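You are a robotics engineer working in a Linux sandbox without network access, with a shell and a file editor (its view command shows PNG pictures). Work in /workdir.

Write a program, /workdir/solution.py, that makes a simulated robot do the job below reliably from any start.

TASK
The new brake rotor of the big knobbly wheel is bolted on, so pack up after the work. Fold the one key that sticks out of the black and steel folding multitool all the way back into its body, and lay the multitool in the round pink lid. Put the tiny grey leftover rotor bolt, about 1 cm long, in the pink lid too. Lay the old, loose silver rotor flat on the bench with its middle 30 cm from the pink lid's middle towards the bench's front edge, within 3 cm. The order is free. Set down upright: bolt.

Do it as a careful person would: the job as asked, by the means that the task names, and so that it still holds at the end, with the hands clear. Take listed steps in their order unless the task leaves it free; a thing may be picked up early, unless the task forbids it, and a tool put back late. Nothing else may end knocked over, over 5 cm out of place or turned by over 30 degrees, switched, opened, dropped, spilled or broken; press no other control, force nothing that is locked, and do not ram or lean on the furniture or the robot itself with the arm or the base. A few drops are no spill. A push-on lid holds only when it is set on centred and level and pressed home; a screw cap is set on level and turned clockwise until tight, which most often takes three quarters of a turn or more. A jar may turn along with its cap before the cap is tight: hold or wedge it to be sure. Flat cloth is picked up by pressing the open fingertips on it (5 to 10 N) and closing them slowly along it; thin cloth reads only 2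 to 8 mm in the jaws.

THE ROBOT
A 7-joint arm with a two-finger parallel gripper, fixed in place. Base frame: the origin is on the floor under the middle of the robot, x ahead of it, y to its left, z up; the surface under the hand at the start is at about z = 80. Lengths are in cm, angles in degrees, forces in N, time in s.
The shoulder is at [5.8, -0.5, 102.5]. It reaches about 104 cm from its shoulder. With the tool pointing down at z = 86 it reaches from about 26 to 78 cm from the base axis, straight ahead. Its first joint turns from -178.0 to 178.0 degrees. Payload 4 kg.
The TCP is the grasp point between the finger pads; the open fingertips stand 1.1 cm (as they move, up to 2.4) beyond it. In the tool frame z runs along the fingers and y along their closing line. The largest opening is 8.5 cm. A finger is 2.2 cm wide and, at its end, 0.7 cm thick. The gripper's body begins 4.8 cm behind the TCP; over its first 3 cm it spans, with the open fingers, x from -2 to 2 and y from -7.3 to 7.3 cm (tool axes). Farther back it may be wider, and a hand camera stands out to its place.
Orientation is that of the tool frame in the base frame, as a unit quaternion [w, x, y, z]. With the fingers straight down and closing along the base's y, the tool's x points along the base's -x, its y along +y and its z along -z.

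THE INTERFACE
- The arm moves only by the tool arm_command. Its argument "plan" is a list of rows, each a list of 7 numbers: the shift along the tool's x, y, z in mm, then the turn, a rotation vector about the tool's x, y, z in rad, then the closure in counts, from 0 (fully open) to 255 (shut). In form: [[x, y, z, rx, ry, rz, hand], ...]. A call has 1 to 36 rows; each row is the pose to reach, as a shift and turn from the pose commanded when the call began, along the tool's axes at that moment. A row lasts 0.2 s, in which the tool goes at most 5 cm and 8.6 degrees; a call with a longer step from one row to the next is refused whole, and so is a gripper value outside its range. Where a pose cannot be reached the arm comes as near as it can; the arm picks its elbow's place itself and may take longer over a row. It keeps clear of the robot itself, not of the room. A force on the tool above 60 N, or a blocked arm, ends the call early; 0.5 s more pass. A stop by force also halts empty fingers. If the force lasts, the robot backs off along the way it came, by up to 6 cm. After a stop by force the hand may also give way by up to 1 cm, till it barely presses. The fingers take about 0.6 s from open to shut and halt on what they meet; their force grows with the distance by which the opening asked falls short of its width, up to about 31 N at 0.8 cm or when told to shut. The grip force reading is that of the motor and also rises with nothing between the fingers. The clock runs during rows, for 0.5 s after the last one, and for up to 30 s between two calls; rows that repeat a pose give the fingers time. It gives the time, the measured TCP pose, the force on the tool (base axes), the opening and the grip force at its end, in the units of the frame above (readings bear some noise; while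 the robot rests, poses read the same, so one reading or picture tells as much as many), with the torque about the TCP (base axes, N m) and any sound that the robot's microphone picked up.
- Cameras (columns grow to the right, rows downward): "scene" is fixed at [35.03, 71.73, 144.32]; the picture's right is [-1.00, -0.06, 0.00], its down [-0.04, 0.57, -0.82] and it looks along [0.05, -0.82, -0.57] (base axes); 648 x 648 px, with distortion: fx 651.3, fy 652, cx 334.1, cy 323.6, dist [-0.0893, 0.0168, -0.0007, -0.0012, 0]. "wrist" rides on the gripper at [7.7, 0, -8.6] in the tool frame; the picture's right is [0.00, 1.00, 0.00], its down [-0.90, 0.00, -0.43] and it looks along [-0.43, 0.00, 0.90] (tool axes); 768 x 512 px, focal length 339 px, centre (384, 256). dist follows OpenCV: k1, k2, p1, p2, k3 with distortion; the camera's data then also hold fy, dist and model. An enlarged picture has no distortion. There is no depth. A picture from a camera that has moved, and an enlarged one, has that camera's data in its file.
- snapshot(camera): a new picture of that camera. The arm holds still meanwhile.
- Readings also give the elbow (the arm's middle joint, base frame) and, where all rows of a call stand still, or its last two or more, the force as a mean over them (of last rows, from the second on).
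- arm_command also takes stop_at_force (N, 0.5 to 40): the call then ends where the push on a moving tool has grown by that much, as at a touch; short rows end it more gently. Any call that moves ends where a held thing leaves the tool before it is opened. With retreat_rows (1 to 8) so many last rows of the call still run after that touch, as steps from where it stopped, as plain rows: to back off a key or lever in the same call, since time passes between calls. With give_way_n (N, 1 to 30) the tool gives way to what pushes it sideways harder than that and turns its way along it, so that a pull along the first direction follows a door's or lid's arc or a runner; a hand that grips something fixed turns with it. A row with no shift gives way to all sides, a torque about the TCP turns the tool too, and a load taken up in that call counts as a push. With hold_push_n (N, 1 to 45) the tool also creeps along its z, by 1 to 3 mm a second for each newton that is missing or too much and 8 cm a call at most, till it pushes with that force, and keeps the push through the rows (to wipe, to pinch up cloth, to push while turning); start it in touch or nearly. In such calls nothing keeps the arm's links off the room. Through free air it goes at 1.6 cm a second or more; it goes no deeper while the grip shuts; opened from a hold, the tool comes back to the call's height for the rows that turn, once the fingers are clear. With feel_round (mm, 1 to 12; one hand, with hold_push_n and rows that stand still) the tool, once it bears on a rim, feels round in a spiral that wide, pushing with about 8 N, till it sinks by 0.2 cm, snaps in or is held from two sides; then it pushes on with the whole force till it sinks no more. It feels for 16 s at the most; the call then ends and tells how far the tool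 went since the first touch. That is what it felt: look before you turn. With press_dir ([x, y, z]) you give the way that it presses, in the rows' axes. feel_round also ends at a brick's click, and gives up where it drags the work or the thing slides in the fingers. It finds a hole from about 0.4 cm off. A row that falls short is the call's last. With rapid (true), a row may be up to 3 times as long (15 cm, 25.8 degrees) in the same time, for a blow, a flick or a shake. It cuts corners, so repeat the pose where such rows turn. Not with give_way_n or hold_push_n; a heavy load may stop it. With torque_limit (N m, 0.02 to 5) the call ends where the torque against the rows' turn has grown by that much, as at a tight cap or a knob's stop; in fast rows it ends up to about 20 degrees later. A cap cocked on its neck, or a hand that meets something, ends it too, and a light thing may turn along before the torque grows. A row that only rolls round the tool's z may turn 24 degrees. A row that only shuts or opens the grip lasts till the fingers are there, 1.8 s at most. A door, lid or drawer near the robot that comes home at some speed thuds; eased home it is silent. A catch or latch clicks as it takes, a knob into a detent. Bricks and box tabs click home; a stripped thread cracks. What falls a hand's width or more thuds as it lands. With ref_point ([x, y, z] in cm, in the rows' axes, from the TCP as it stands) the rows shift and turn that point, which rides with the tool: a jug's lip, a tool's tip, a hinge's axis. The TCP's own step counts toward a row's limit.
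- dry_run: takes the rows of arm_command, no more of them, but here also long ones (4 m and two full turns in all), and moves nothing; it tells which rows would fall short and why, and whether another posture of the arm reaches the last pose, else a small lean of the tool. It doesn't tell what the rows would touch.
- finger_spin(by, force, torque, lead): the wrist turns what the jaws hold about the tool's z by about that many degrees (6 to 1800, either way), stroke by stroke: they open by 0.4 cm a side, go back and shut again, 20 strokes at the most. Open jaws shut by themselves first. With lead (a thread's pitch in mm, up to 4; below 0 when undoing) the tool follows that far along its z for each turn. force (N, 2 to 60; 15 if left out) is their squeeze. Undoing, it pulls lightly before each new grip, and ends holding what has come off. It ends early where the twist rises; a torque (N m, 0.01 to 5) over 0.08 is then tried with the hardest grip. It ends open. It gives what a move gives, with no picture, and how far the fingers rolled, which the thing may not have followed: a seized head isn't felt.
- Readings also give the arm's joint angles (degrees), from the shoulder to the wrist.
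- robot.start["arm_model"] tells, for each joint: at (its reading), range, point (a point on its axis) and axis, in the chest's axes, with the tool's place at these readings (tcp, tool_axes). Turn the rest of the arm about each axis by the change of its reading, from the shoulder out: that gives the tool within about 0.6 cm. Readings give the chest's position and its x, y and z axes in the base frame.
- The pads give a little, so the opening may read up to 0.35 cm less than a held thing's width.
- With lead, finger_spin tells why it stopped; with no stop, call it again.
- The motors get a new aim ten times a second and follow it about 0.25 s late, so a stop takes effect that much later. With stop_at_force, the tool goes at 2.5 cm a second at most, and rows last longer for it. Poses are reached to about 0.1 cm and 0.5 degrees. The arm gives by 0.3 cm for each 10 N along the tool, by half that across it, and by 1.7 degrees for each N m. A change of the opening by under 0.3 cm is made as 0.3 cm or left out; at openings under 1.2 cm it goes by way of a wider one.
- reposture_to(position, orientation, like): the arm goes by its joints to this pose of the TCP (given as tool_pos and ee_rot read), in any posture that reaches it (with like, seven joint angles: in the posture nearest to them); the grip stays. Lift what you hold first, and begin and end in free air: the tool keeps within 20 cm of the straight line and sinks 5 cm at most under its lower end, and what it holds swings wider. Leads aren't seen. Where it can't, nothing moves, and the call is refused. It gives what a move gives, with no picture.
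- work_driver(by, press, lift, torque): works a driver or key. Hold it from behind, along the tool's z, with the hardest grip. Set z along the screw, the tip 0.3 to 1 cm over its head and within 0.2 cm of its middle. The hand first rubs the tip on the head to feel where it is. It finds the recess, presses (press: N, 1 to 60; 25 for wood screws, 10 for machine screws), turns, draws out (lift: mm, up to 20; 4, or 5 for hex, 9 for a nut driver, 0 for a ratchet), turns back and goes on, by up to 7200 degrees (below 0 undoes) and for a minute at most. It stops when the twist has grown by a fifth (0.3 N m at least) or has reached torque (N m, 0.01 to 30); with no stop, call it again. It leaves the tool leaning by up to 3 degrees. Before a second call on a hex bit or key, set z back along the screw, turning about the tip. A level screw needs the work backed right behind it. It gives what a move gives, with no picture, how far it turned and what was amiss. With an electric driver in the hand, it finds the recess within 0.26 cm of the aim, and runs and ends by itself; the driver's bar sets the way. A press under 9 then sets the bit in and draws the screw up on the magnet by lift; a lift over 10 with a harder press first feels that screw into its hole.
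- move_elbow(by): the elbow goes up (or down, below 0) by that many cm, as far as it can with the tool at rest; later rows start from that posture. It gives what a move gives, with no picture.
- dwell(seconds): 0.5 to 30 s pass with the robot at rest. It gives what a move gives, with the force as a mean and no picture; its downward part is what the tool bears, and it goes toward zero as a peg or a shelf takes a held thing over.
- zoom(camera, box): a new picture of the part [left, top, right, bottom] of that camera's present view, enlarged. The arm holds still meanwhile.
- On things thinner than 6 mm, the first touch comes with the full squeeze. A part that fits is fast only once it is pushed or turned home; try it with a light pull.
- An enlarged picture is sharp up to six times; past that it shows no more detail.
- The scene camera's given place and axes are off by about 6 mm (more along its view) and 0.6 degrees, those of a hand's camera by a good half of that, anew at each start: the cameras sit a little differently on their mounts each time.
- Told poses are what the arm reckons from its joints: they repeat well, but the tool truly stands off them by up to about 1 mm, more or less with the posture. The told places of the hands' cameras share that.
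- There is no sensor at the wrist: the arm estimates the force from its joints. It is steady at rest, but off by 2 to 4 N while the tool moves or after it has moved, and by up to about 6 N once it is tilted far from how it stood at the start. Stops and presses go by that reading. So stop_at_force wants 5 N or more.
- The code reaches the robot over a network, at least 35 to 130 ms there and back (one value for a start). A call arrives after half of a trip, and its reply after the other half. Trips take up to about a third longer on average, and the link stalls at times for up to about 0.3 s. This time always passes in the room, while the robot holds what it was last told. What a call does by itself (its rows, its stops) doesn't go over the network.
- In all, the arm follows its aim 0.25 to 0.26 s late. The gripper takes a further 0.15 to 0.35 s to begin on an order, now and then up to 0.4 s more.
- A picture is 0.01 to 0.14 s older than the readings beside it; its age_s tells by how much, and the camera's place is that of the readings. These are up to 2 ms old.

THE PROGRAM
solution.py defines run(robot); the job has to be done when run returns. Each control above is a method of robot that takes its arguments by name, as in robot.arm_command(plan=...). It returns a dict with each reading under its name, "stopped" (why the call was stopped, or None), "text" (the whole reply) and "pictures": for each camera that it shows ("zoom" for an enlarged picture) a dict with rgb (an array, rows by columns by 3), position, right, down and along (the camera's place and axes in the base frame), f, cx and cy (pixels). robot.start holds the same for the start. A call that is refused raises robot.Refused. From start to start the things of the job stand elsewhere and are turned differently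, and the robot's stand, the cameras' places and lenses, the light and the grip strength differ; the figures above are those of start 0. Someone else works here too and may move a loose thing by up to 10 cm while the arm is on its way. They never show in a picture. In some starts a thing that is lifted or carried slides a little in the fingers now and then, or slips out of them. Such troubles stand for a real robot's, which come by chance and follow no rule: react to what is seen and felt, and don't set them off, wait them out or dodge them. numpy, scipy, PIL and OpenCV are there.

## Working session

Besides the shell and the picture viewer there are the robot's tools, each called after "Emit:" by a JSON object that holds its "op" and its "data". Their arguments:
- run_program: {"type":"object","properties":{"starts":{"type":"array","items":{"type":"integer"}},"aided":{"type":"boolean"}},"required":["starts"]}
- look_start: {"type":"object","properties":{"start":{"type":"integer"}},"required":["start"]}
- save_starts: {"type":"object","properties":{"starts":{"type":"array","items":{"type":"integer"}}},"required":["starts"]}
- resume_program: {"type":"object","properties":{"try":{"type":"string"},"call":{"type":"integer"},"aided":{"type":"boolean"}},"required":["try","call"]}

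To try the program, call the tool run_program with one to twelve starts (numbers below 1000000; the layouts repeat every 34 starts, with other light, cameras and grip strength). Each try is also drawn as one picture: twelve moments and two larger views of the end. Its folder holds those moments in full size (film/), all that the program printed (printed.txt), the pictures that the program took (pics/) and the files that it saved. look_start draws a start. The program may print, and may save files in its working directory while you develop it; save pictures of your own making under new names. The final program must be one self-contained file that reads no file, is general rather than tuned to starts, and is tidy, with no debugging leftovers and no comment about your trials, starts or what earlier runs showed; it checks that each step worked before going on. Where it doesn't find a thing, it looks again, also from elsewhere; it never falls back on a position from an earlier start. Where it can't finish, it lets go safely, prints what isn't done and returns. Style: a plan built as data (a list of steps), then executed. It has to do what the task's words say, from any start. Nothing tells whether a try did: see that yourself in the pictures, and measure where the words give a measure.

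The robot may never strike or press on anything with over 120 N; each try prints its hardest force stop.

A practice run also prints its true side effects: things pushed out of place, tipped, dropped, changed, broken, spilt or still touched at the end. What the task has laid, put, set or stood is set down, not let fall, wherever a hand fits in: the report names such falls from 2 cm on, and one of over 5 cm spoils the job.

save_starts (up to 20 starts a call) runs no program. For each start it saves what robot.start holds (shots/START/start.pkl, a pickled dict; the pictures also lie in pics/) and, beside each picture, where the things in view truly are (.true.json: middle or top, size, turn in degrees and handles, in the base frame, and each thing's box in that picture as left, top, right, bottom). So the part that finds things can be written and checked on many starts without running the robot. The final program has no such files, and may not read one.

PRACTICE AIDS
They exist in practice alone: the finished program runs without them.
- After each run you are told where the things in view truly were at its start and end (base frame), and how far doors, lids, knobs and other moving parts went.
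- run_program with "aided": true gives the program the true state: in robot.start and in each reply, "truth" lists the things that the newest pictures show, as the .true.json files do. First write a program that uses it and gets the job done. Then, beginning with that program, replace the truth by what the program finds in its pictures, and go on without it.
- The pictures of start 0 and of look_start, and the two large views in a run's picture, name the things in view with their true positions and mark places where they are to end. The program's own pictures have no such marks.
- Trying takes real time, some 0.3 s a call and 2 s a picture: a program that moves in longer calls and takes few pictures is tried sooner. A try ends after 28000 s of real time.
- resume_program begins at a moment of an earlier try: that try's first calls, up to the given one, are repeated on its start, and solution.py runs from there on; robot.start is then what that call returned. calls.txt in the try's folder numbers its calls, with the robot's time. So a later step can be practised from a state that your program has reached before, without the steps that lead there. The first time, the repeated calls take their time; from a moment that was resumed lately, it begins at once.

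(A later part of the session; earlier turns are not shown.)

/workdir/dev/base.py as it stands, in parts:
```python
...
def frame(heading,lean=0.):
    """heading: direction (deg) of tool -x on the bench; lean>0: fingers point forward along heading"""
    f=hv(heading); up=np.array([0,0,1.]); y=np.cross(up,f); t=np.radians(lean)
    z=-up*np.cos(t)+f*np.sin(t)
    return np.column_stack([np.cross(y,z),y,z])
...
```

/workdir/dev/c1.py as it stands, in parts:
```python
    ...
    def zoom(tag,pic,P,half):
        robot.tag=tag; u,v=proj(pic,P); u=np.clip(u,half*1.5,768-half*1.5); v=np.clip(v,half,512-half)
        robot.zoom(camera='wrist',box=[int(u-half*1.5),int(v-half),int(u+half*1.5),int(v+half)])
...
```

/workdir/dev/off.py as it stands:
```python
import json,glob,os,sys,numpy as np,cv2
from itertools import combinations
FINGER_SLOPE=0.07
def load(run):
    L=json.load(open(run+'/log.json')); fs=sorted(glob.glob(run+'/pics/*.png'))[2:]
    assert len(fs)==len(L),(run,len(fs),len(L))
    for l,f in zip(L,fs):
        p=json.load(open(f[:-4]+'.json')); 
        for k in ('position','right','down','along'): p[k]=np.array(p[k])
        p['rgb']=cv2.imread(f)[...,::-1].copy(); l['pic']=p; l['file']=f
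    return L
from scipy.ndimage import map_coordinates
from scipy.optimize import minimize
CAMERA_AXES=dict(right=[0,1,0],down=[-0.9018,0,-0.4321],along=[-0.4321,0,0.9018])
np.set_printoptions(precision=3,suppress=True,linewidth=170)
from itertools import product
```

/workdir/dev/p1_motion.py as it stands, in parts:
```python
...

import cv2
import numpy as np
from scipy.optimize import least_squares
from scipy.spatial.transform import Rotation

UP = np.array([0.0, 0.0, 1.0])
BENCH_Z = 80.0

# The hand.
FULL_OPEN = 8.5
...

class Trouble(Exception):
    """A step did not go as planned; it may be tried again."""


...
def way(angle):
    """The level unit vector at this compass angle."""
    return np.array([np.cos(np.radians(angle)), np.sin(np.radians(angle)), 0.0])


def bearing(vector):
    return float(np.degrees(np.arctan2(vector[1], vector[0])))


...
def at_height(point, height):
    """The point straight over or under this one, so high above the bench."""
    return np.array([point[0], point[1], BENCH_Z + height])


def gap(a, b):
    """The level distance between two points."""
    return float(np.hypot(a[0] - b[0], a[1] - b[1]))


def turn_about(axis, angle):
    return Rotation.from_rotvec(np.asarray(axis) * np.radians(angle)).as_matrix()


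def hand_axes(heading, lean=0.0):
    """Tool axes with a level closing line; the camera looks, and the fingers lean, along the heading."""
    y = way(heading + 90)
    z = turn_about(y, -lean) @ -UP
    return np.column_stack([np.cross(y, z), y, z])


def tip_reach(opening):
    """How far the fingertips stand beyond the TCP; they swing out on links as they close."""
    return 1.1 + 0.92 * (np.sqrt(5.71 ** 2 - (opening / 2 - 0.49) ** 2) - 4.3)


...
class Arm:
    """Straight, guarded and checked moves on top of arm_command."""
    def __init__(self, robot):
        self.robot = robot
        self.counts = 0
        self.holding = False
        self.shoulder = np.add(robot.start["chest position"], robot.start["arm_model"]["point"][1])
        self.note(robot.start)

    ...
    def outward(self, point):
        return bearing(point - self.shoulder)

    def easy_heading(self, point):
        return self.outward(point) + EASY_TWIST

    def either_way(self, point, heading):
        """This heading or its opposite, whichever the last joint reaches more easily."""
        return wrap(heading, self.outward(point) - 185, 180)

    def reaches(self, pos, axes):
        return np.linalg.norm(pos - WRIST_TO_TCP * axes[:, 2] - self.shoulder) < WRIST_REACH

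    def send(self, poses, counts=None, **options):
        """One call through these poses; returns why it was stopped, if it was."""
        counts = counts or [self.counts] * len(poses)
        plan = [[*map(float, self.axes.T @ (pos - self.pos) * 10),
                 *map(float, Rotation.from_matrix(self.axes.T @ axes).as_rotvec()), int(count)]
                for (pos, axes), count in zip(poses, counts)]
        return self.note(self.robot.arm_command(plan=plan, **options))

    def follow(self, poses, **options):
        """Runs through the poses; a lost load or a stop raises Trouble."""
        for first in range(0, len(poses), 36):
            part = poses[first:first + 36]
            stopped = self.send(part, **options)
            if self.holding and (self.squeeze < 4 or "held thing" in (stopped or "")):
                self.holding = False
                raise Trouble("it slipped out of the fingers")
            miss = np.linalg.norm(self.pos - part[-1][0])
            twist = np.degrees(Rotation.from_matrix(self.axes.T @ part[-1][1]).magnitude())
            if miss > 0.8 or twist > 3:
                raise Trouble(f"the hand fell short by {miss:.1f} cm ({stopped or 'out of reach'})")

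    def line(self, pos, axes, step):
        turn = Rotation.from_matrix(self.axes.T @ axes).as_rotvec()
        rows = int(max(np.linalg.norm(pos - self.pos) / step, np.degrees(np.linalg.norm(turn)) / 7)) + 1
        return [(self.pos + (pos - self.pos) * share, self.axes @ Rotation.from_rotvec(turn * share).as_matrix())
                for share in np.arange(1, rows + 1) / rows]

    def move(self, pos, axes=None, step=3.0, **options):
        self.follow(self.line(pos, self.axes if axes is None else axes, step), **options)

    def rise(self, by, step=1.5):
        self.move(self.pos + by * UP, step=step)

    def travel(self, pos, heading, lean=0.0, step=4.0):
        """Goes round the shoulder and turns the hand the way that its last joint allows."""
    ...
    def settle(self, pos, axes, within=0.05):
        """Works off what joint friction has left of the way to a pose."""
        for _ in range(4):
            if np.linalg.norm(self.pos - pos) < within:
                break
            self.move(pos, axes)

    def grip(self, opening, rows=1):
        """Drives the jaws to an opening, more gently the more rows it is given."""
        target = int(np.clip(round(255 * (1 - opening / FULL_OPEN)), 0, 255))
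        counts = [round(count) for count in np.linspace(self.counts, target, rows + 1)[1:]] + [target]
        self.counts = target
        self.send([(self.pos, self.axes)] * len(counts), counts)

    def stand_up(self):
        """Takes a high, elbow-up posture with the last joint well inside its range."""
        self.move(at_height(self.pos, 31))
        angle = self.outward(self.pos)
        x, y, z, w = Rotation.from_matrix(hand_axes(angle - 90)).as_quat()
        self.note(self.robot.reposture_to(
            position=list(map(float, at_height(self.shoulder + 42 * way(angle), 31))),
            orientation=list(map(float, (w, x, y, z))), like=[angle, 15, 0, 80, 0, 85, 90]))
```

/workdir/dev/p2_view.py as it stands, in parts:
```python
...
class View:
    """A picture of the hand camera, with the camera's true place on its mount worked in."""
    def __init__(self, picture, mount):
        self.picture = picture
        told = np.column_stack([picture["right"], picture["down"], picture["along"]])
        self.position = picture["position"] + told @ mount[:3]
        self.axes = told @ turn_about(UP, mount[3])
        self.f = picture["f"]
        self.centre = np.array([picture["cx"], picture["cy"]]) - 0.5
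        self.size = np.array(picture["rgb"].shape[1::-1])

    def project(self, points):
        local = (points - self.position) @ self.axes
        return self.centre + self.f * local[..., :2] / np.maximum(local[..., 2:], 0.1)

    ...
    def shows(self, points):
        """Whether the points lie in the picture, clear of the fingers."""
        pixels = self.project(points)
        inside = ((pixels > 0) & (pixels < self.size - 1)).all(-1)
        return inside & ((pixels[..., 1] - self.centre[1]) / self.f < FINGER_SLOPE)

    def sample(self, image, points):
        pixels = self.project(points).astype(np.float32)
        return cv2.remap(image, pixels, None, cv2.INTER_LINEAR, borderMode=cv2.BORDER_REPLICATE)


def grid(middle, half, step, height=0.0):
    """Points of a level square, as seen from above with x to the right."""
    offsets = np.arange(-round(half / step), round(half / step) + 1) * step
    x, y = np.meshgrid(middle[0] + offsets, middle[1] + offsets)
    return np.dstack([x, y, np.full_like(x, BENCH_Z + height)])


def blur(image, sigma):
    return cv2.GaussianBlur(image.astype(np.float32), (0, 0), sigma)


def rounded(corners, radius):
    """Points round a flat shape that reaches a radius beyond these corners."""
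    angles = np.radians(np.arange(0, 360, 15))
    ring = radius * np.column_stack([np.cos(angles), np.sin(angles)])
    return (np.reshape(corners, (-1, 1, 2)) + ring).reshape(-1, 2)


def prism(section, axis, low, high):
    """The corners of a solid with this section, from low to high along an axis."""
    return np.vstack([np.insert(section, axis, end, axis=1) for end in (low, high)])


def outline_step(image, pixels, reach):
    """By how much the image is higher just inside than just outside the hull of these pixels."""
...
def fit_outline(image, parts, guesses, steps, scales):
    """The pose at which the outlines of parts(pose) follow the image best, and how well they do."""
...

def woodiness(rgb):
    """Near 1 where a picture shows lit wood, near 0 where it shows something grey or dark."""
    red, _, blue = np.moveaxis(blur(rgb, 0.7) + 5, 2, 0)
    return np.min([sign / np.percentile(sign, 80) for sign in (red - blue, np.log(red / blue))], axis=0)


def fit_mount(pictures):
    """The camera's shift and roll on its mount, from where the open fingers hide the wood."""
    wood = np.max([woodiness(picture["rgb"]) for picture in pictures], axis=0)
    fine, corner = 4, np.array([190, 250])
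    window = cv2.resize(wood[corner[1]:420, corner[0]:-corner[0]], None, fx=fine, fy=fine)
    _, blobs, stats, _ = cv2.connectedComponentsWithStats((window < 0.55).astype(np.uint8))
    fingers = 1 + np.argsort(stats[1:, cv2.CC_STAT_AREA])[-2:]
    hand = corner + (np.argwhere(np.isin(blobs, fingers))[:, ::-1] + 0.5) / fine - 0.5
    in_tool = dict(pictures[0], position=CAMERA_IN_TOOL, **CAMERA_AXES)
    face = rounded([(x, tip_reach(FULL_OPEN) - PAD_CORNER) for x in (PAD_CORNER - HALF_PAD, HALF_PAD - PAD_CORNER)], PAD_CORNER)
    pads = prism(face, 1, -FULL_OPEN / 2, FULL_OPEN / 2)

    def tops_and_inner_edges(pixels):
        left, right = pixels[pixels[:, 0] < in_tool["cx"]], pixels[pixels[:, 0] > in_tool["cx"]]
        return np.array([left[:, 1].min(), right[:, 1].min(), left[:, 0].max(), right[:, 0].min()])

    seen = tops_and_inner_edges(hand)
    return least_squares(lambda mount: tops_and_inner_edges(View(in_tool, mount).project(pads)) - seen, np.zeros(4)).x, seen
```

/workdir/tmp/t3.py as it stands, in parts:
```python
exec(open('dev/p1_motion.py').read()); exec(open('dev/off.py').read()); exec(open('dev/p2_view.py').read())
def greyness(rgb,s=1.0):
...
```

```bash
cd /workdir; python3 - <<'E'
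s=open('dev/p1_motion.py').read()
s=s.replace('''import cv2
import numpy as np
from scipy.optimize import least_squares
''','''import cv2
import numpy as np
from scipy.ndimage import map_coordinates
from scipy.optimize import least_squares, minimize
''')
a=s.index("# The hand."); b=s.index("class Trouble")
s=s[:a]+'''# The hand and its camera.
FULL_OPEN = 8.5
HALF_PAD = 1.1
PAD_CORNER = 0.4
CAMERA_IN_TOOL = np.array([7.7, 0.0, -8.6])
CAMERA_PITCH = 25.6
FINGER_SLOPE = 0.07     # rays that point further down the picture may meet the fingers
AIM_PITCH = 11.0        # a thing is looked at this far ahead of the fingers' direction
WRIST_TO_TCP = 31.0
WRIST_REACH = (26.0, 71.0)
EASY_TWIST = -15.0      # heading, from the arm's own direction, that the last joint still likes
LEAN = 25.0             # reaches the lid, and brings a corner of each pad down to the bench
CARRY = 2.4

# The things.
LID_RADIUS, LID_RIM, LID_FLOOR = 9.75, 1.2, 0.2
TOOL_WIDTH, PIVOT = 3.9, np.array([3.1, 0.8, 0.7])      # the key's hinge: to the nose, to the left, up
KEY_LENGTH, KEY_WIDTH = 4.8, 0.45
BOLT_HEIGHT, HEAD_HEIGHT, HEAD_WIDTH, LYING_TILT = 1.1, 0.9, 0.9, 75.0
ROTOR_RADIUS, HUB_RADIUS, ROTOR_THICKNESS = 8.0, 1.65, 0.2
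ROTOR_FROM_LID = 30.0


'''+s[b:]
a=s.index("    def reaches(self"); b=s.index("    def send(self")
s=s[:a]+'''    def reaches(self, pos, axes):
        return WRIST_REACH[0] < np.linalg.norm(pos - WRIST_TO_TCP * axes[:, 2] - self.shoulder) < WRIST_REACH[1]

'''+s[b:]
a=s.index("    def follow(self"); b=s.index("    def line(self")
s=s[:a]+'''    def check_load(self):
        if self.held is not None and abs(self.opening - self.held) > 0.4:
            self.held = None
            raise Trouble("it slipped out of the fingers")

    def follow(self, poses, **options):
        """Runs through the poses; a lost load or a hand that falls short raises Trouble."""
        for first in range(0, len(poses), 36):
            part = poses[first:first + 36]
            stopped = self.send(part, **options)
            self.check_load()
            miss = np.linalg.norm(self.pos - part[-1][0])
            twist = np.degrees(Rotation.from_matrix(self.axes.T @ part[-1][1]).magnitude())
            if miss > 0.8 or twist > 3:
                raise Trouble(f"the hand fell short by {miss:.1f} cm ({stopped or 'out of reach'})")

'''+s[b:]
s=s.replace("self.holding = False\n        self.shoulder","self.held = None        # the opening while a thing is held\n        self.shoulder")
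a=s.index("    def grip(self")
s=s[:a]+'''    def reach_down(self, pos, heading, lean, opening, height=5.0):
        """Comes down on a pose from above, and stops if something is in the way."""
        axes = hand_axes(heading, lean)
        self.travel(pos + height * UP, heading, lean)
        self.grip(opening)
        self.move(pos, axes, step=0.5, stop_at_force=12)
        self.settle(pos, axes)

    def touch(self, depth, force=9.0):
        """Sinks till something bears the hand, which is due after this depth; returns how much sooner it came."""
        due, axes = self.pos - depth * UP, self.axes
        for _ in range(6):
            before = self.pos[2]
            lowest = np.append(due[:2], min(before, due[2]) - 0.45)
            poses = self.line(lowest, axes, 0.05)[:36]
            stopped = self.send(poses, stop_at_force=force)
            self.check_load()
            lag = self.pos[2] - poses[-1][0][2]
            if stopped and self.pos[2] > before - 0.05:
                break
            if not stopped and lag > 0.28:
                self.send([(self.pos + (lag - 0.1) * UP, self.axes)])
                break
        return self.pos[2] - due[2]

    def grip(self, opening, rows=1):
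        """Drives the jaws to an opening, more gently the more rows it is given."""
        target = int(np.clip(round(255 * (1 - opening / FULL_OPEN)), 0, 255))
        if target != self.counts:
            counts = [round(count) for count in np.linspace(self.counts, target, rows + 1)[1:]] + [target]
            self.counts = target
            self.send([(self.pos, self.axes)] * len(counts), counts)

    def take(self, narrowest, widest, rows=1):
        """Closes on a thing and checks that it has a width between these two."""
        self.grip(narrowest - 1.0, rows)
        if not narrowest < self.opening < widest or self.squeeze < 5:
            raise Trouble(f"the fingers missed it and read {self.opening:.1f} cm")
        self.held = self.opening

    def release(self, rows=1):
        self.held = None
        self.grip(self.opening + 1.3, rows)

'''+s[s.index("    def stand_up"):]
open('dev/p1_motion.py','w').write(s)

s=open('dev/p2_view.py').read()
s=s.replace('''        self.picture = picture
''','''        self.rgb = picture["rgb"]
''')
a=s.index("def woodiness"); b=s.index("def fit_mount")
s=s[:a]+'''def channels(rgb):
    return np.moveaxis(blur(rgb, 0.8) + 5, 2, 0)


def woodiness(rgb):
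    """Near 1 where a picture shows lit wood, near 0 where it shows something grey or dark."""
    red, _, blue = channels(rgb)
    return np.min([warmth / np.percentile(warmth, 80) for warmth in (red - blue, np.log(red / blue))], axis=0)


def greyness(rgb):
    """Near 1 on steel and black, near 0 on the wood and the pink, in light or shade."""
    red, green, blue = channels(rgb)
    tint = np.log(red / np.minimum(green, blue))
    return np.clip(1 - tint / np.median(tint[tint >= 0.6 * np.percentile(tint, 80)]), 0, 1)


def pinkness(rgb):
    red, green, blue = channels(rgb)
    return np.clip(np.log(red * blue / green ** 2) / 0.7, 0, 1)


'''+s[b:]
s=s.replace('''    in_tool = dict(pictures[0], position=CAMERA_IN_TOOL, **CAMERA_AXES)
''','''    right, down, along = (turn_about(way(90), -CAMERA_PITCH) @ turn_about(UP, 90)).T
    in_tool = dict(pictures[0], position=CAMERA_IN_TOOL, right=right, down=down, along=along)
''').replace("np.zeros(4)).x, seen","np.zeros(4)).x")
open('dev/p2_view.py','w').write(s)
E
cat > dev/p3_find.py <<'E'


# ---------------------------------------------------------------- finding things

# A thing shows as a ring of its mark (inside) with a ring free of it (outside), by at least some contrast.
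Thing = namedtuple("Thing", "name mark height inside outside contrast distance")
LID = Thing("lid", pinkness, LID_RIM, (0, 9.0), (11.0, 13.0), 0.5, 32)
MULTITOOL = Thing("multitool", greyness, 1.0, (0, 2.2), (4.6, 6.0), 0.25, 21)
BOLT = Thing("bolt", greyness, 0.7, (0, 0.45), (0.9, 1.4), 0.2, 20)
ROTOR = Thing("rotor", greyness, ROTOR_THICKNESS, (6.4, 7.8), (8.4, 9.6), 0.25, 28)

# The heading is that of the multitool's nose or of a lying bolt's head.
Sighting = namedtuple("Sighting", "place heading key_out lying", defaults=(0.0, False, False))


def fit_front_edge(views, middle):
    """The direction into the bench and the distance of its front edge from the base axis."""
    points = grid(middle, 60, 0.4)
    places = np.vstack([points[view.shows(points)] for view in views])
    wood = np.concatenate([0.5 - view.sample(greyness(view.rgb), points)[view.shows(points)] for view in views])
    depths = np.arange(10, 60, 0.25)

    def steps(angle):
        profile = np.histogram(places @ way(angle), len(depths) - 1, depths[[0, -1]], weights=wood)[0]
        return np.convolve(profile, [1] * 6 + [-1] * 6, "same")

    angle = bearing(middle)
    for span, count in ((90, 91), (2, 21)):
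        angle = max(angle + np.linspace(-span, span, count), key=lambda trial: steps(trial).max())
    return way(angle), depths[steps(angle).argmax()]


def spot(thing, views, points, allowed):
    """The points of a grid at which the views suggest the thing, the likeliest first."""
    step = points[0, 1, 0] - points[0, 0, 0]
    radii = np.linalg.norm(grid((0, 0), thing.outside[1], step)[..., :2], axis=2)
    best = np.zeros(allowed.shape)
    for view in views:
        seen = (view.shows(points) & allowed).astype(np.float32)
        marks = seen * view.sample(thing.mark(view.rgb), points)
        means = []
        for low, high in (thing.inside, thing.outside):
            ring = ((low <= radii) & (radii <= high)).astype(np.float32)
            share, total = (cv2.filter2D(layer, -1, ring / ring.sum(), borderType=cv2.BORDER_CONSTANT)
                            for layer in (seen, marks))
            means.append(total / np.where(share > 0.5, share, np.nan))
        best = np.fmax(best, means[0] - means[1])
    peaks = (best == cv2.dilate(best, np.ones(radii.shape))) & (best > thing.contrast)
    if DEBUG: print('   spot',thing.name,[(p[:2].round(1).tolist(),round(float(b),2)) for p,b in list(zip(points[peaks][np.argsort(-best[peaks])],np.sort(best[peaks])[::-1]))[:3]])
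    return [at_height(point, 0) for point in points[peaks][np.argsort(-best[peaks])]]


def measure_disc(view, thing, radius, near):
    """The middle of the lid or the rotor, if its round outline shows there."""
    disc = prism(rounded([0, 0], radius), 2, 0, thing.height)
    pose, quality = fit_outline(thing.mark(view.rgb), lambda pose: [view.project(disc + at_height(pose, 0))],
                                [near[:2]], [0.5, 0.5], (4, 1.5))
    if DEBUG: print('   disc',thing.name,pose.round(2),round(quality,2))
    return Sighting(at_height(pose, 0)) if quality > 0.25 else None


def on_multitool(sighting, local):
    """Points given towards the multitool's nose, to its left and up, in the base frame."""
    return sighting.place + local @ turn_about(UP, sighting.heading).T


def on_key(angle, radius):
    """The point so far along the key, which is open by this angle, in the multitool's frame."""
    return PIVOT + radius * turn_about(way(90), angle) @ way(180)


def measure_multitool(view, near):
    """The body's pose, if it shows there; the key's empty slot tells the nose from the tail."""
    grey = greyness(view.rgb)
    section = rounded([(-PIVOT[0], PIVOT[2]), (PIVOT[0], PIVOT[2])], 0.55)
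    body = prism(section, 1, -TOOL_WIDTH / 2, TOOL_WIDTH / 2)

    def posed(pose):
        return Sighting(np.append(pose[:2], near[2]), pose[2])

    guesses = [(*(near + shift * way(angle))[:2], angle) for angle in range(0, 180, 15) for shift in (-1, 0, 1)]
    pose, quality = fit_outline(grey, lambda pose: [view.project(on_multitool(posed(pose), body))],
                                guesses, [0.4, 0.4, 8], (5, 2.5, 1.2))
    slot = np.array([[on_key(0, radius) for radius in np.linspace(1.5, 4.5, 20)]])
    ends = [posed(pose), posed(pose + [0, 0, 180])]
    filled = [view.sample(grey, on_multitool(end, slot)).mean() for end in ends]
    if DEBUG: print('   tool',pose.round(2),round(quality,2),np.round(filled,2))
    if quality > 0.22:
        return ends[np.argmin(filled)]._replace(key_out=min(filled) < 0.6 * max(filled))


def measure_key(view, tool):
    """How far the key is open, in a view from the side; 0 if it does not stand clear of the body."""
    grey = blur(greyness(view.rgb), 1.0)
    ball = rounded([0, 0], view.f * KEY_WIDTH / 2 / np.linalg.norm(tool.place - view.position))

    def quality(angle):
        ends = view.project(on_multitool(tool, np.array([on_key(angle, radius) for radius in (2.0, KEY_LENGTH)])))
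        return outline_step(grey, (ends[:, None] + ball).reshape(-1, 2), 2.5)

    angle = max(range(30, 181), key=quality)
    if DEBUG: print('   key',angle,round(quality(angle),2))
    return angle if quality(angle) > 0.3 else 0


def measure_bolt(view, near):
    """The bolt in an enlarged view, if it shows there: standing, with its dark recess on top, or lying."""
    head = np.vstack([prism(rounded([0, 0], radius), 2, 0.75, top) for radius, top in ((0.45, 0.9), (0.33, 1.1))])
    shank = prism(rounded([0, 0], 0.25), 2, 0.0, 0.75)

    def outline(pose, tilt, height):
        axes = turn_about(UP, pose[2]) @ turn_about(way(90), tilt)
        middle = np.append(pose[:2], near[2] + height)
        return [view.project(middle + (part - HEAD_HEIGHT * UP) @ axes.T) for part in (head, shank)]

    grey = greyness(view.rgb)
    guesses = [(*(near + 0.25 * way(angle))[:2], angle) for angle in range(0, 360, 20)]
    (standing, standing_quality), (lying, lying_quality) = (
        fit_outline(grey, lambda pose: outline(pose, tilt, height), guesses, [0.2, 0.2, 15], (12, 6, 3))
        for tilt, height in ((0, HEAD_HEIGHT), (LYING_TILT, HEAD_WIDTH / 2)))
    top = grid(standing, 0.8, 0.01, near[2] - BENCH_Z + BOLT_HEIGHT)
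    light = view.sample(np.log(sum(channels(view.rgb))), top)
    recess = (blur(light, 20) - blur(light, 10))[60:-60, 60:-60]
    if DEBUG: print('   bolt',standing.round(2),round(standing_quality,2),lying.round(2),round(lying_quality,2),top[60:-60, 60:-60].reshape(-1,3)[recess.argmax()].round(2),round(float(recess.max()),2))
    if recess.max() > 0.12 and standing_quality > max(0.15, lying_quality - 0.03):
        return Sighting(np.append(top[60:-60, 60:-60].reshape(-1, 3)[recess.argmax(), :2], near[2]))
    if lying_quality > 0.2:
        return Sighting(np.append(lying[:2], near[2]), lying[2], lying=True)
E
sed -i '/^CAMERA_AXES/d;/^FINGER_SLOPE/d' dev/off.py
cat > tmp/t4.py <<'E'
import time,sys
for f in('p1_motion','off','p2_view','p3_find'): exec(open(f'dev/{f}.py').read())
DEBUG=True
for run in sorted(glob.glob('runs/012*')):
    L=load(run); by=lambda *t:[l for l in L if l['tag'] in t]; T=L[-1]['truth']
    mount=fit_mount([l['pic'] for l in by('survey','first')]); V=lambda l:View(l['pic'],mount); print(run,mount)
    S=[V(l) for l in by('survey')]; f=View(by('first')[0]['pic'],np.zeros(4)); t=time.time()
    print(' first edge',[ (bearing(a),b) for a,b in [fit_front_edge([f],f.position)]], 'true',T['pink lid']['yaw']+90, np.dot(T['pink lid']['top'],way(T['pink lid']['yaw']+90))-45.6)
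    n,e=fit_front_edge(S,S[1].position); print(' edge',bearing(n),e,time.time()-t)
    for th,name,tag in((LID,'pink lid','lid'),(ROTOR,'slotted brake rotor','rotor'),(MULTITOOL,'folding multitool','mt'),(BOLT,'spare bolt','bolt')):
        c=np.array(T[name].get('centre',T[name].get('top'))); print('  TRUE',name,c,T[name]['yaw']); t=time.time()
        P=grid(n*(e+25),65,min(.3,th.inside[1]/4),th.height); d=P@n-e
        spot(th,S,P,(d>.5)&(d<(60 if th is LID else 45)))
        v=V(by(tag)[0]); P=grid(c,16,min(.3,th.inside[1]/4),th.height); d=P@n-e
        near=spot(th,[v],P,(d>.5))[0]
        if th is LID: r=measure_disc(v,th,LID_RADIUS,near)
        if th is ROTOR: r=measure_disc(v,th,ROTOR_RADIUS,near)
        if th is MULTITOOL: r=measure_multitool(v,near); measure_key(v,r)
        if th is BOLT: r=measure_bolt(V(by('boltzoom')[0]),near)
        print('   ->',r and ((r.place-c)[:2],round(r.heading,1),r.key_out,r.lying),round(time.time()-t,1))
E
python3 tmp/t4.py
```

```text
runs/012_start11 [ 0.12   0.411  0.202 -0.112]
 first edge [(45.039688715129785, np.float64(28.75))] true 45.0 30.979664402503097
 edge 45.17741705836849 28.25 0.2027897834777832
  TRUE pink lid [73.8 34.5 80.2] -45.0
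   spot lid [([74.1, 33.9], 0.99)]
   spot lid [([74.1, 33.9], 1.0)]
   disc lid [73.79 34.41] 0.73
   -> (array([-0.011, -0.085]), 0.0, False, False) 0.4
  TRUE slotted brake rotor [32.6 59.2 80.1] -39.0
   spot rotor [([32.4, 59.1], 0.77)]
   spot rotor [([32.6, 58.9], 0.75)]
   disc rotor [32.58 59.03] 0.58
   -> (array([-0.02 , -0.171]), 0.0, False, False) 0.3
  TRUE folding multitool [35.9 30.9 80.7] 25.0
   spot multitool [([35.7, 30.9], 0.77), ([27.9, 54.3], 0.37)]
   spot multitool [([35.6, 30.6], 0.62)]
   tool [35.83 30.8  25.38] 0.39 [0.08 0.85]
   key 157 0.6
   -> (array([-0.073, -0.097]), np.float64(25.4), np.True_, False) 0.4
  TRUE spare bolt [53.  10.3 80.5] -71.0
   spot bolt [([80.1, 23.1], 0.77), ([53.1, 10.3], 0.72), ([82.9, 20.9], 0.71)]
   spot bolt [([53.0, 10.1], 0.66), ([49.4, 15.8], 0.24), ([46.7, 14.0], 0.21)]
   bolt [52.93 10.17 31.14] 0.28 [53.31 10.14 -2.81] 0.26 [52.91 10.17 81.1 ] 0.65
   -> (array([-0.09 , -0.135]), 0.0, False, False) 1.7
runs/012_start22 [-0.142 -0.033 -0.282  0.116]
 first edge [(44.78777252351135, np.float64(28.5))] true 45.0 31.05037508062174
 edge 44.72382144568108 28.0 0.20154786109924316
  TRUE pink lid [70.3 38.1 80.2] -45.0
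   spot lid [([70.7, 37.0], 1.0), ([78.8, 14.5], 0.73)]
   spot lid [([70.9, 37.5], 1.0)]
   disc lid [70.48 38.2 ] 0.61
   -> (array([0.185, 0.104]), 0.0, False, False) 0.4
  TRUE slotted brake rotor [28.3 63.7 80.1] -45.0
   spot rotor [([20.9, 21.1], 0.28)]
   spot rotor [([28.3, 63.7], 0.82)]
   disc rotor [28.27 63.81] 0.61
   -> (array([-0.027,  0.108]), 0.0, False, False) 0.3
  TRUE folding multitool [26.2 20.2 80.7] 70.0
   spot multitool [([26.3, 19.9], 0.75), ([27.8, 57.1], 0.54), ([23.6, 67.3], 0.43)]
   spot multitool [([26.2, 19.9], 0.68)]
   tool [26.21 20.07 69.9 ] 0.47 [0.17 0.86]
   key 130 0.57
   -> (array([ 0.008, -0.126]), np.float64(69.9), np.True_, False) 0.4
  TRUE spare bolt [40.4 14.2 80.5] -92.0
   spot bolt [([76.6, 26.2], 0.8), ([40.4, 14.0], 0.71), ([32.8, 62.0], 0.65)]
   spot bolt [([40.7, 14.3], 0.73), ([43.0, 17.7], 0.32), ([35.4, 9.4], 0.29)]
   bolt [ 40.6   14.3  169.06] 0.29 [40.97 14.36  8.75] 0.29 [40.57 14.3  81.1 ] 0.71
   -> (array([0.165, 0.1  ]), 0.0, False, False) 1.6
runs/012_start33 [ 0.373 -0.388  0.202  0.056]
 first edge [(45.0809014300595, np.float64(27.5))] true 45.0 30.979664402503097
 edge 45.30758688123282 28.25 0.23056411743164062
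  TRUE pink lid [73.8 34.5 80.2] -45.0
   spot lid [([74.1, 33.7], 1.0)]
   spot lid [([74.1, 34.2], 1.0)]
   disc lid [73.78 34.57] 0.71
   -> (array([-0.016,  0.068]), 0.0, False, False) 0.4
  TRUE slotted brake rotor [30.3 60.6 80.1] -39.0
   spot rotor [([30.3, 60.4], 0.78)]
   spot rotor [([30.3, 60.6], 0.8)]
   disc rotor [30.22 60.58] 0.61
   -> (array([-0.075, -0.025]), 0.0, False, False) 0.3
  TRUE folding multitool [31.  21.7 80.7] -17.0
   spot multitool [([30.3, 22.0], 0.71), ([23.4, 60.4], 0.57), ([81.6, 22.3], 0.27)]
   spot multitool [([30.7, 21.7], 0.61)]
   tool [ 30.97  21.69 163.01] 0.38 [0.78 0.12]
   key 141 0.6
   -> (array([-0.034, -0.015]), np.float64(343.0), np.True_, False) 0.5
  TRUE spare bolt [45.6 16.6 80.5] 3.0
   spot bolt [([80.1, 22.9], 0.75), ([83.0, 20.5], 0.71), ([27.7, 56.8], 0.63)]
   spot bolt [([45.7, 16.6], 0.66), ([38.7, 21.3], 0.5), ([39.0, 6.0], 0.27)]
   bolt [ 45.55  16.62 176.74] 0.27 [45.93 16.67  8.26] 0.27 [45.5  16.65 81.1 ] 0.67
   -> (array([-0.098,  0.051]), 0.0, False, False) 1.8
runs/012_start8 [ 0.174  0.245 -0.611 -0.06 ]
 first edge [(-0.12016863888683814, np.float64(23.25))] true 0.0 25.999999999999993
 edge -0.022602138239321334 22.75 0.24061036109924316
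  TRUE pink lid [ 71.6 -27.8  80.2] -90.0
   spot lid [([71.4, -28.5], 1.0)]
   spot lid [([71.6, -28.4], 1.0)]
   disc lid [ 71.65 -27.83] 0.7
   -> (array([ 0.053, -0.029]), 0.0, False, False) 0.4
  TRUE slotted brake rotor [58.4 21.  80.1] 23.0
   spot rotor [([58.2, 21.0], 0.84)]
   spot rotor [([58.4, 21.0], 0.76)]
   disc rotor [58.34 20.96] 0.61
   -> (array([-0.059, -0.035]), 0.0, False, False) 0.3
  TRUE folding multitool [ 48.5 -20.9  80.7] -135.0
   spot multitool [([49.2, -20.1], 0.66), ([51.9, 21.3], 0.46), ([23.4, -18.3], 0.28)]
   spot multitool [([49.4, -20.0], 0.62)]
   tool [ 48.56 -20.82  45.32] 0.44 [0.81 0.2 ]
   key 159 0.69
   -> (array([0.056, 0.075]), np.float64(225.3), np.True_, False) 0.4
  TRUE spare bolt [ 33.6 -34.6  80.5] -26.0
   spot bolt [([67.7, -40.2], 0.73), ([55.5, 17.2], 0.65), ([60.0, 16.6], 0.62)]
   spot bolt [([33.6, -34.7], 0.64), ([45.3, -22.2], 0.51), ([46.3, -26.7], 0.5)]
   bolt [ 33.61 -34.65 287.52] 0.24 [ 33.76 -34.98 294.63] 0.24 [ 33.59 -34.64  81.1 ] 0.71
   -> (array([-0.012, -0.039]), 0.0, False, False) 1.6
```

```bash
cd /workdir; python3 - <<'E'
s=open('dev/p3_find.py').read()
a=s.index("def spot("); b=s.index("def measure_disc")
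s=s[:a]+'''def spot(thing, views, points, on_bench):
    """The points of a grid at which the views suggest the thing, the likeliest first."""
    step = points[0, 1, 0] - points[0, 0, 0]
    radii = np.linalg.norm(grid((0, 0), thing.outside[1], step)[..., :2], axis=2)
    best = np.full(on_bench.shape, -1.0)
    for view in views:
        seen = (view.shows(points) & on_bench).astype(np.float32)
        marks = seen * view.sample(thing.mark(view.rgb), points)
        inside, outside = (ring_mean(marks, seen, (low <= radii) & (radii <= high))
                           for low, high in (thing.inside, thing.outside))
        best = np.fmax(best, np.where(inside - outside > thing.contrast, inside - 2 * outside, np.nan))
    peaks = (best == cv2.dilate(best, np.ones(radii.shape))) & (best > -1)
    if DEBUG: print('   spot',thing.name,[(p[:2].round(1).tolist(),round(float(b),2)) for p,b in list(zip(points[peaks][np.argsort(-best[peaks])],np.sort(best[peaks])[::-1]))[:3]])
    return [at_height(point, 0) for point in points[peaks][np.argsort(-best[peaks])]]


'''+s[b:]
a=s.index("def spot(")
s=s[:a]+'''def ring_mean(marks, seen, ring):
    """The mean mark in a ring round each point, where most of the ring is seen."""
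    share, total = (cv2.filter2D(layer, -1, ring / ring.sum(), borderType=cv2.BORDER_CONSTANT)
                    for layer in (seen, marks))
    return total / np.where(share > 0.5, share, np.nan)


'''+s[a:]
s=s.replace("if quality > 0.25 else None","if quality > 0.4 else None")
a=s.index("def measure_bolt")
s=s[:a]+'''def measure_standing_bolt(view, near):
    """The bolt in an enlarged view, if a dark recess shows in a grey head and a shank under it."""
    top = grid(near, 1.2, 0.01, near[2] - BENCH_Z + BOLT_HEIGHT)
    light = view.sample(np.log(sum(channels(view.rgb))), top)
    recess = np.pad((blur(light, 20) - blur(light, 10))[50:-50, 50:-50], 50)
    place = top.reshape(-1, 3)[recess.argmax()] - BOLT_HEIGHT * UP
    front = way(bearing(view.position - place))
    head = place + np.insert(rounded([0, 0], 0.28), 2, BOLT_HEIGHT, axis=1)
    foot = place + 0.2 * front + np.insert(rounded([0, 0], 0.06), 2, 0.15, axis=1)
    head_grey, foot_grey = view.sample(greyness(view.rgb), np.array([head, foot])).mean(axis=1)
    if DEBUG: print('   standing',place.round(2),np.round([recess.max(),head_grey,foot_grey],2))
    if recess.max() > 0.3 and head_grey > 0.45 and foot_grey > 0.35:
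        return Sighting(place)


def measure_lying_bolt(view, near):
    """The bolt in an enlarged view, if the outline of its head and shank shows on its side."""
    head = np.vstack([prism(rounded([0, 0], radius), 2, 0.75, top) for radius, top in ((0.45, 0.9), (0.33, 1.1))])
    shank = prism(rounded([0, 0], 0.25), 2, 0.0, 0.75)

    def outline(pose):
        axes = turn_about(UP, pose[2]) @ turn_about(way(90), LYING_TILT)
        middle = np.append(pose[:2], near[2] + HEAD_WIDTH / 2)
        return [view.project(middle + (part - HEAD_HEIGHT * UP) @ axes.T) for part in (head, shank)]

    guesses = [(*(near + 0.25 * way(angle))[:2], angle) for angle in range(0, 360, 20)]
    pose, quality = fit_outline(greyness(view.rgb), outline, guesses, [0.2, 0.2, 15], (12, 6, 3))
    if DEBUG: print('   lying',pose.round(2),round(quality,2))
    if quality > 0.2:
        return Sighting(np.append(pose[:2], near[2]), pose[2], lying=True)
'''
open('dev/p3_find.py','w').write(s)
E
cat > dev/p4_job.py <<'E'


# ---------------------------------------------------------------- the job

class Job:
    """What is known of the bench, and the looks and moves that the plan is made of."""

    def __init__(self, robot):
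        self.robot = robot
        self.arm = Arm(robot)
        self.mount = np.zeros(4)
        self.inward = self.edge = None
        self.survey = []
        self.last_seen = {}
        self.key_pressed = False

    # ---- looking

    def snapshot(self):
        return self.robot.snapshot(camera="wrist")["pictures"]["wrist"]

    def enlarge(self, view, point):
        """A sixfold enlargement of the present view round a point."""
        half = view.size / 12
        middle = np.clip(view.project(point), half, view.size - half)
        box = [int(edge) for edge in (*(middle - half), *(middle + half))]
        return View(self.robot.zoom(camera="wrist", box=box)["pictures"]["zoom"], self.mount)

    def depth(self, points):
        """How far behind the bench's front edge the points lie."""
        return points @ self.inward - self.edge

    def in_lid(self, place):
        return LID in self.last_seen and gap(place, self.last_seen[LID]) < LID_RADIUS

    def on_ground(self, place):
        return at_height(place, LID_FLOOR if self.in_lid(place) else 0)

    def look_round(self, shift=0):
        """Pictures the bench from above, and takes from them the camera's mount and the front edge."""
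        arm = self.arm
        arm.grip(FULL_OPEN)
        arm.stand_up()
        if self.inward is None:
            self.inward, _ = fit_front_edge([View(self.snapshot(), self.mount)], arm.pos)
        angles = bearing(self.inward) + shift + np.arange(-44, 40, 20)
        pictures = []
        for angle in angles if arm.outward(arm.pos) < angles.mean() else angles[::-1]:
            arm.travel(at_height(arm.shoulder + 48 * way(angle), 33), angle - 90)
            pictures.append(self.snapshot())
        self.mount = fit_mount(pictures)
        self.survey = [View(picture, self.mount) for picture in pictures]
        self.inward, self.edge = fit_front_edge(self.survey, 50 * self.inward)

    def leads(self, thing, views, middle, half):
        """Where these views suggest the thing, in the part of the bench that is clear of the wheel."""
        points = grid(middle, half, min(0.3, thing.inside[1] / 4), thing.height)
        return [self.on_ground(place) for place in spot(thing, views, points, self.depth(points) > 0.5)
                if self.depth(place) < 41 + 2 * thing.inside[1] or self.in_lid(place)]

    def likely_places(self, thing):
        return self.leads(thing, self.survey, (self.edge + 25) * self.inward, 65)

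    def look_at(self, place, distance, lean, aside=0.0):
        """A view of a place from this far away, with the hand leaning so or as it has to."""
        arm = self.arm
        for twist, lean in product((0, -45, -90, -135), (lean, LEAN)):
            heading = arm.easy_heading(place) + twist
            axes = hand_axes(heading, lean)
            camera = place - distance * hand_axes(heading, lean + AIM_PITCH)[:, 2] + aside * axes[:, 1]
            if arm.reaches(camera - axes @ CAMERA_IN_TOOL, axes):
                arm.travel(camera - axes @ CAMERA_IN_TOOL, heading, lean)
                arm.grip(FULL_OPEN)
                return View(self.snapshot(), self.mount)
        raise Trouble("the camera cannot be brought there")

    def inspect(self, thing, place):
        """Measures the thing from close by, if it is at or near this place."""
        for _ in range(3):
            view = self.look_at(place + thing.height * UP, thing.distance, 0 if thing is MULTITOOL else LEAN)
            leads = self.leads(thing, [view], place, 12 + thing.outside[1])
            if not leads:
                return None
            near = min(leads[:3], key=lambda lead: gap(lead, place))
            if gap(near, place) < 2:
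                break
            place = near
        if thing is BOLT:
            enlarged = self.enlarge(view, near + thing.height * UP)
            return measure_standing_bolt(enlarged, near) or measure_lying_bolt(enlarged, near)
        if thing is MULTITOOL:
            return measure_multitool(view, near)
        return measure_disc(view, thing, LID_RADIUS if thing is LID else ROTOR_RADIUS, near)

    def search(self, thing):
        """The places to try, in turn: the last known one, then those that ever new looks round suggest."""
        yield from [self.last_seen[thing]] if thing in self.last_seen else self.likely_places(thing)[:2]
        for shift in (0, -10, 7):
            self.look_round(shift)
            yield from self.likely_places(thing)[:5]

    def find(self, thing):
        for place in self.search(thing):
            seen = self.inspect(thing, place)
            if seen:
                self.last_seen[thing] = seen.place
                return seen
        raise Trouble(f"the {thing.name} is nowhere to be seen")

    # ---- handling

    def carry(self, thing, held_at, goal, heading):
        """Lifts what is held, brings the place it lay on to the goal, and sets it down by feel."""
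        arm = self.arm
        lean = arm.lean
        pos = goal + turn_about(UP, heading - arm.heading) @ (arm.pos - held_at)
        arm.rise(CARRY, step=0.4)
        arm.travel(np.append(pos[:2], arm.pos[2]), heading, lean, step=2.5)
        self.last_seen[thing] = goal
        arm.move(pos + 0.7 * UP, hand_axes(heading, lean), step=0.3, stop_at_force=9)
        arm.touch(arm.pos[2] - pos[2])
        arm.release(rows=8)
        arm.rise(1.5, step=0.3)
        arm.rise(7)

    def let_go(self):
        """Sets down whatever is held and takes the hand up and away from it."""
        arm = self.arm
        try:
            if arm.held is not None:
                arm.touch(min(CARRY, arm.pos[2] - BENCH_Z - tip_reach(arm.opening)))
        finally:
            arm.release(rows=4)
            arm.send(arm.line(at_height(arm.pos, max(12, arm.pos[2] - BENCH_Z)), arm.axes, 1.0))

    def clear_spot(self, near, apart_from):
        """A bare place, easy to reach, away from the edge and from these other things."""
        others = [(self.last_seen[thing] if thing in self.last_seen else place, 11 + thing.inside[1])
                  for thing in apart_from for place in self.likely_places(thing)[:1]]
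        spots = [at_height(self.arm.shoulder + radius * way(bearing(self.inward) + angle), 0)
                 for radius in (48, 51, 54) for angle in range(-21, 22, 3)]

        def cost(place):
            lacks = [12 - self.depth(place)] + [room - gap(place, other) for other, room in others]
            return gap(place, near) + 50 * max(0, *lacks)

        return min(spots, key=cost)

    def in_the_lid(self, aside):
        """A place on the lid's floor, so far to the left of its middle as the arm sees it."""
        lid = self.last_seen[LID]
        return self.on_ground(lid + aside * way(self.arm.easy_heading(lid) + 90))

    def move_multitool(self, tool, goal, lean, nose_first=None):
        arm = self.arm
        heading = arm.either_way(tool.place, tool.heading)
        ...
E
echo
```

```text
(no output)
```

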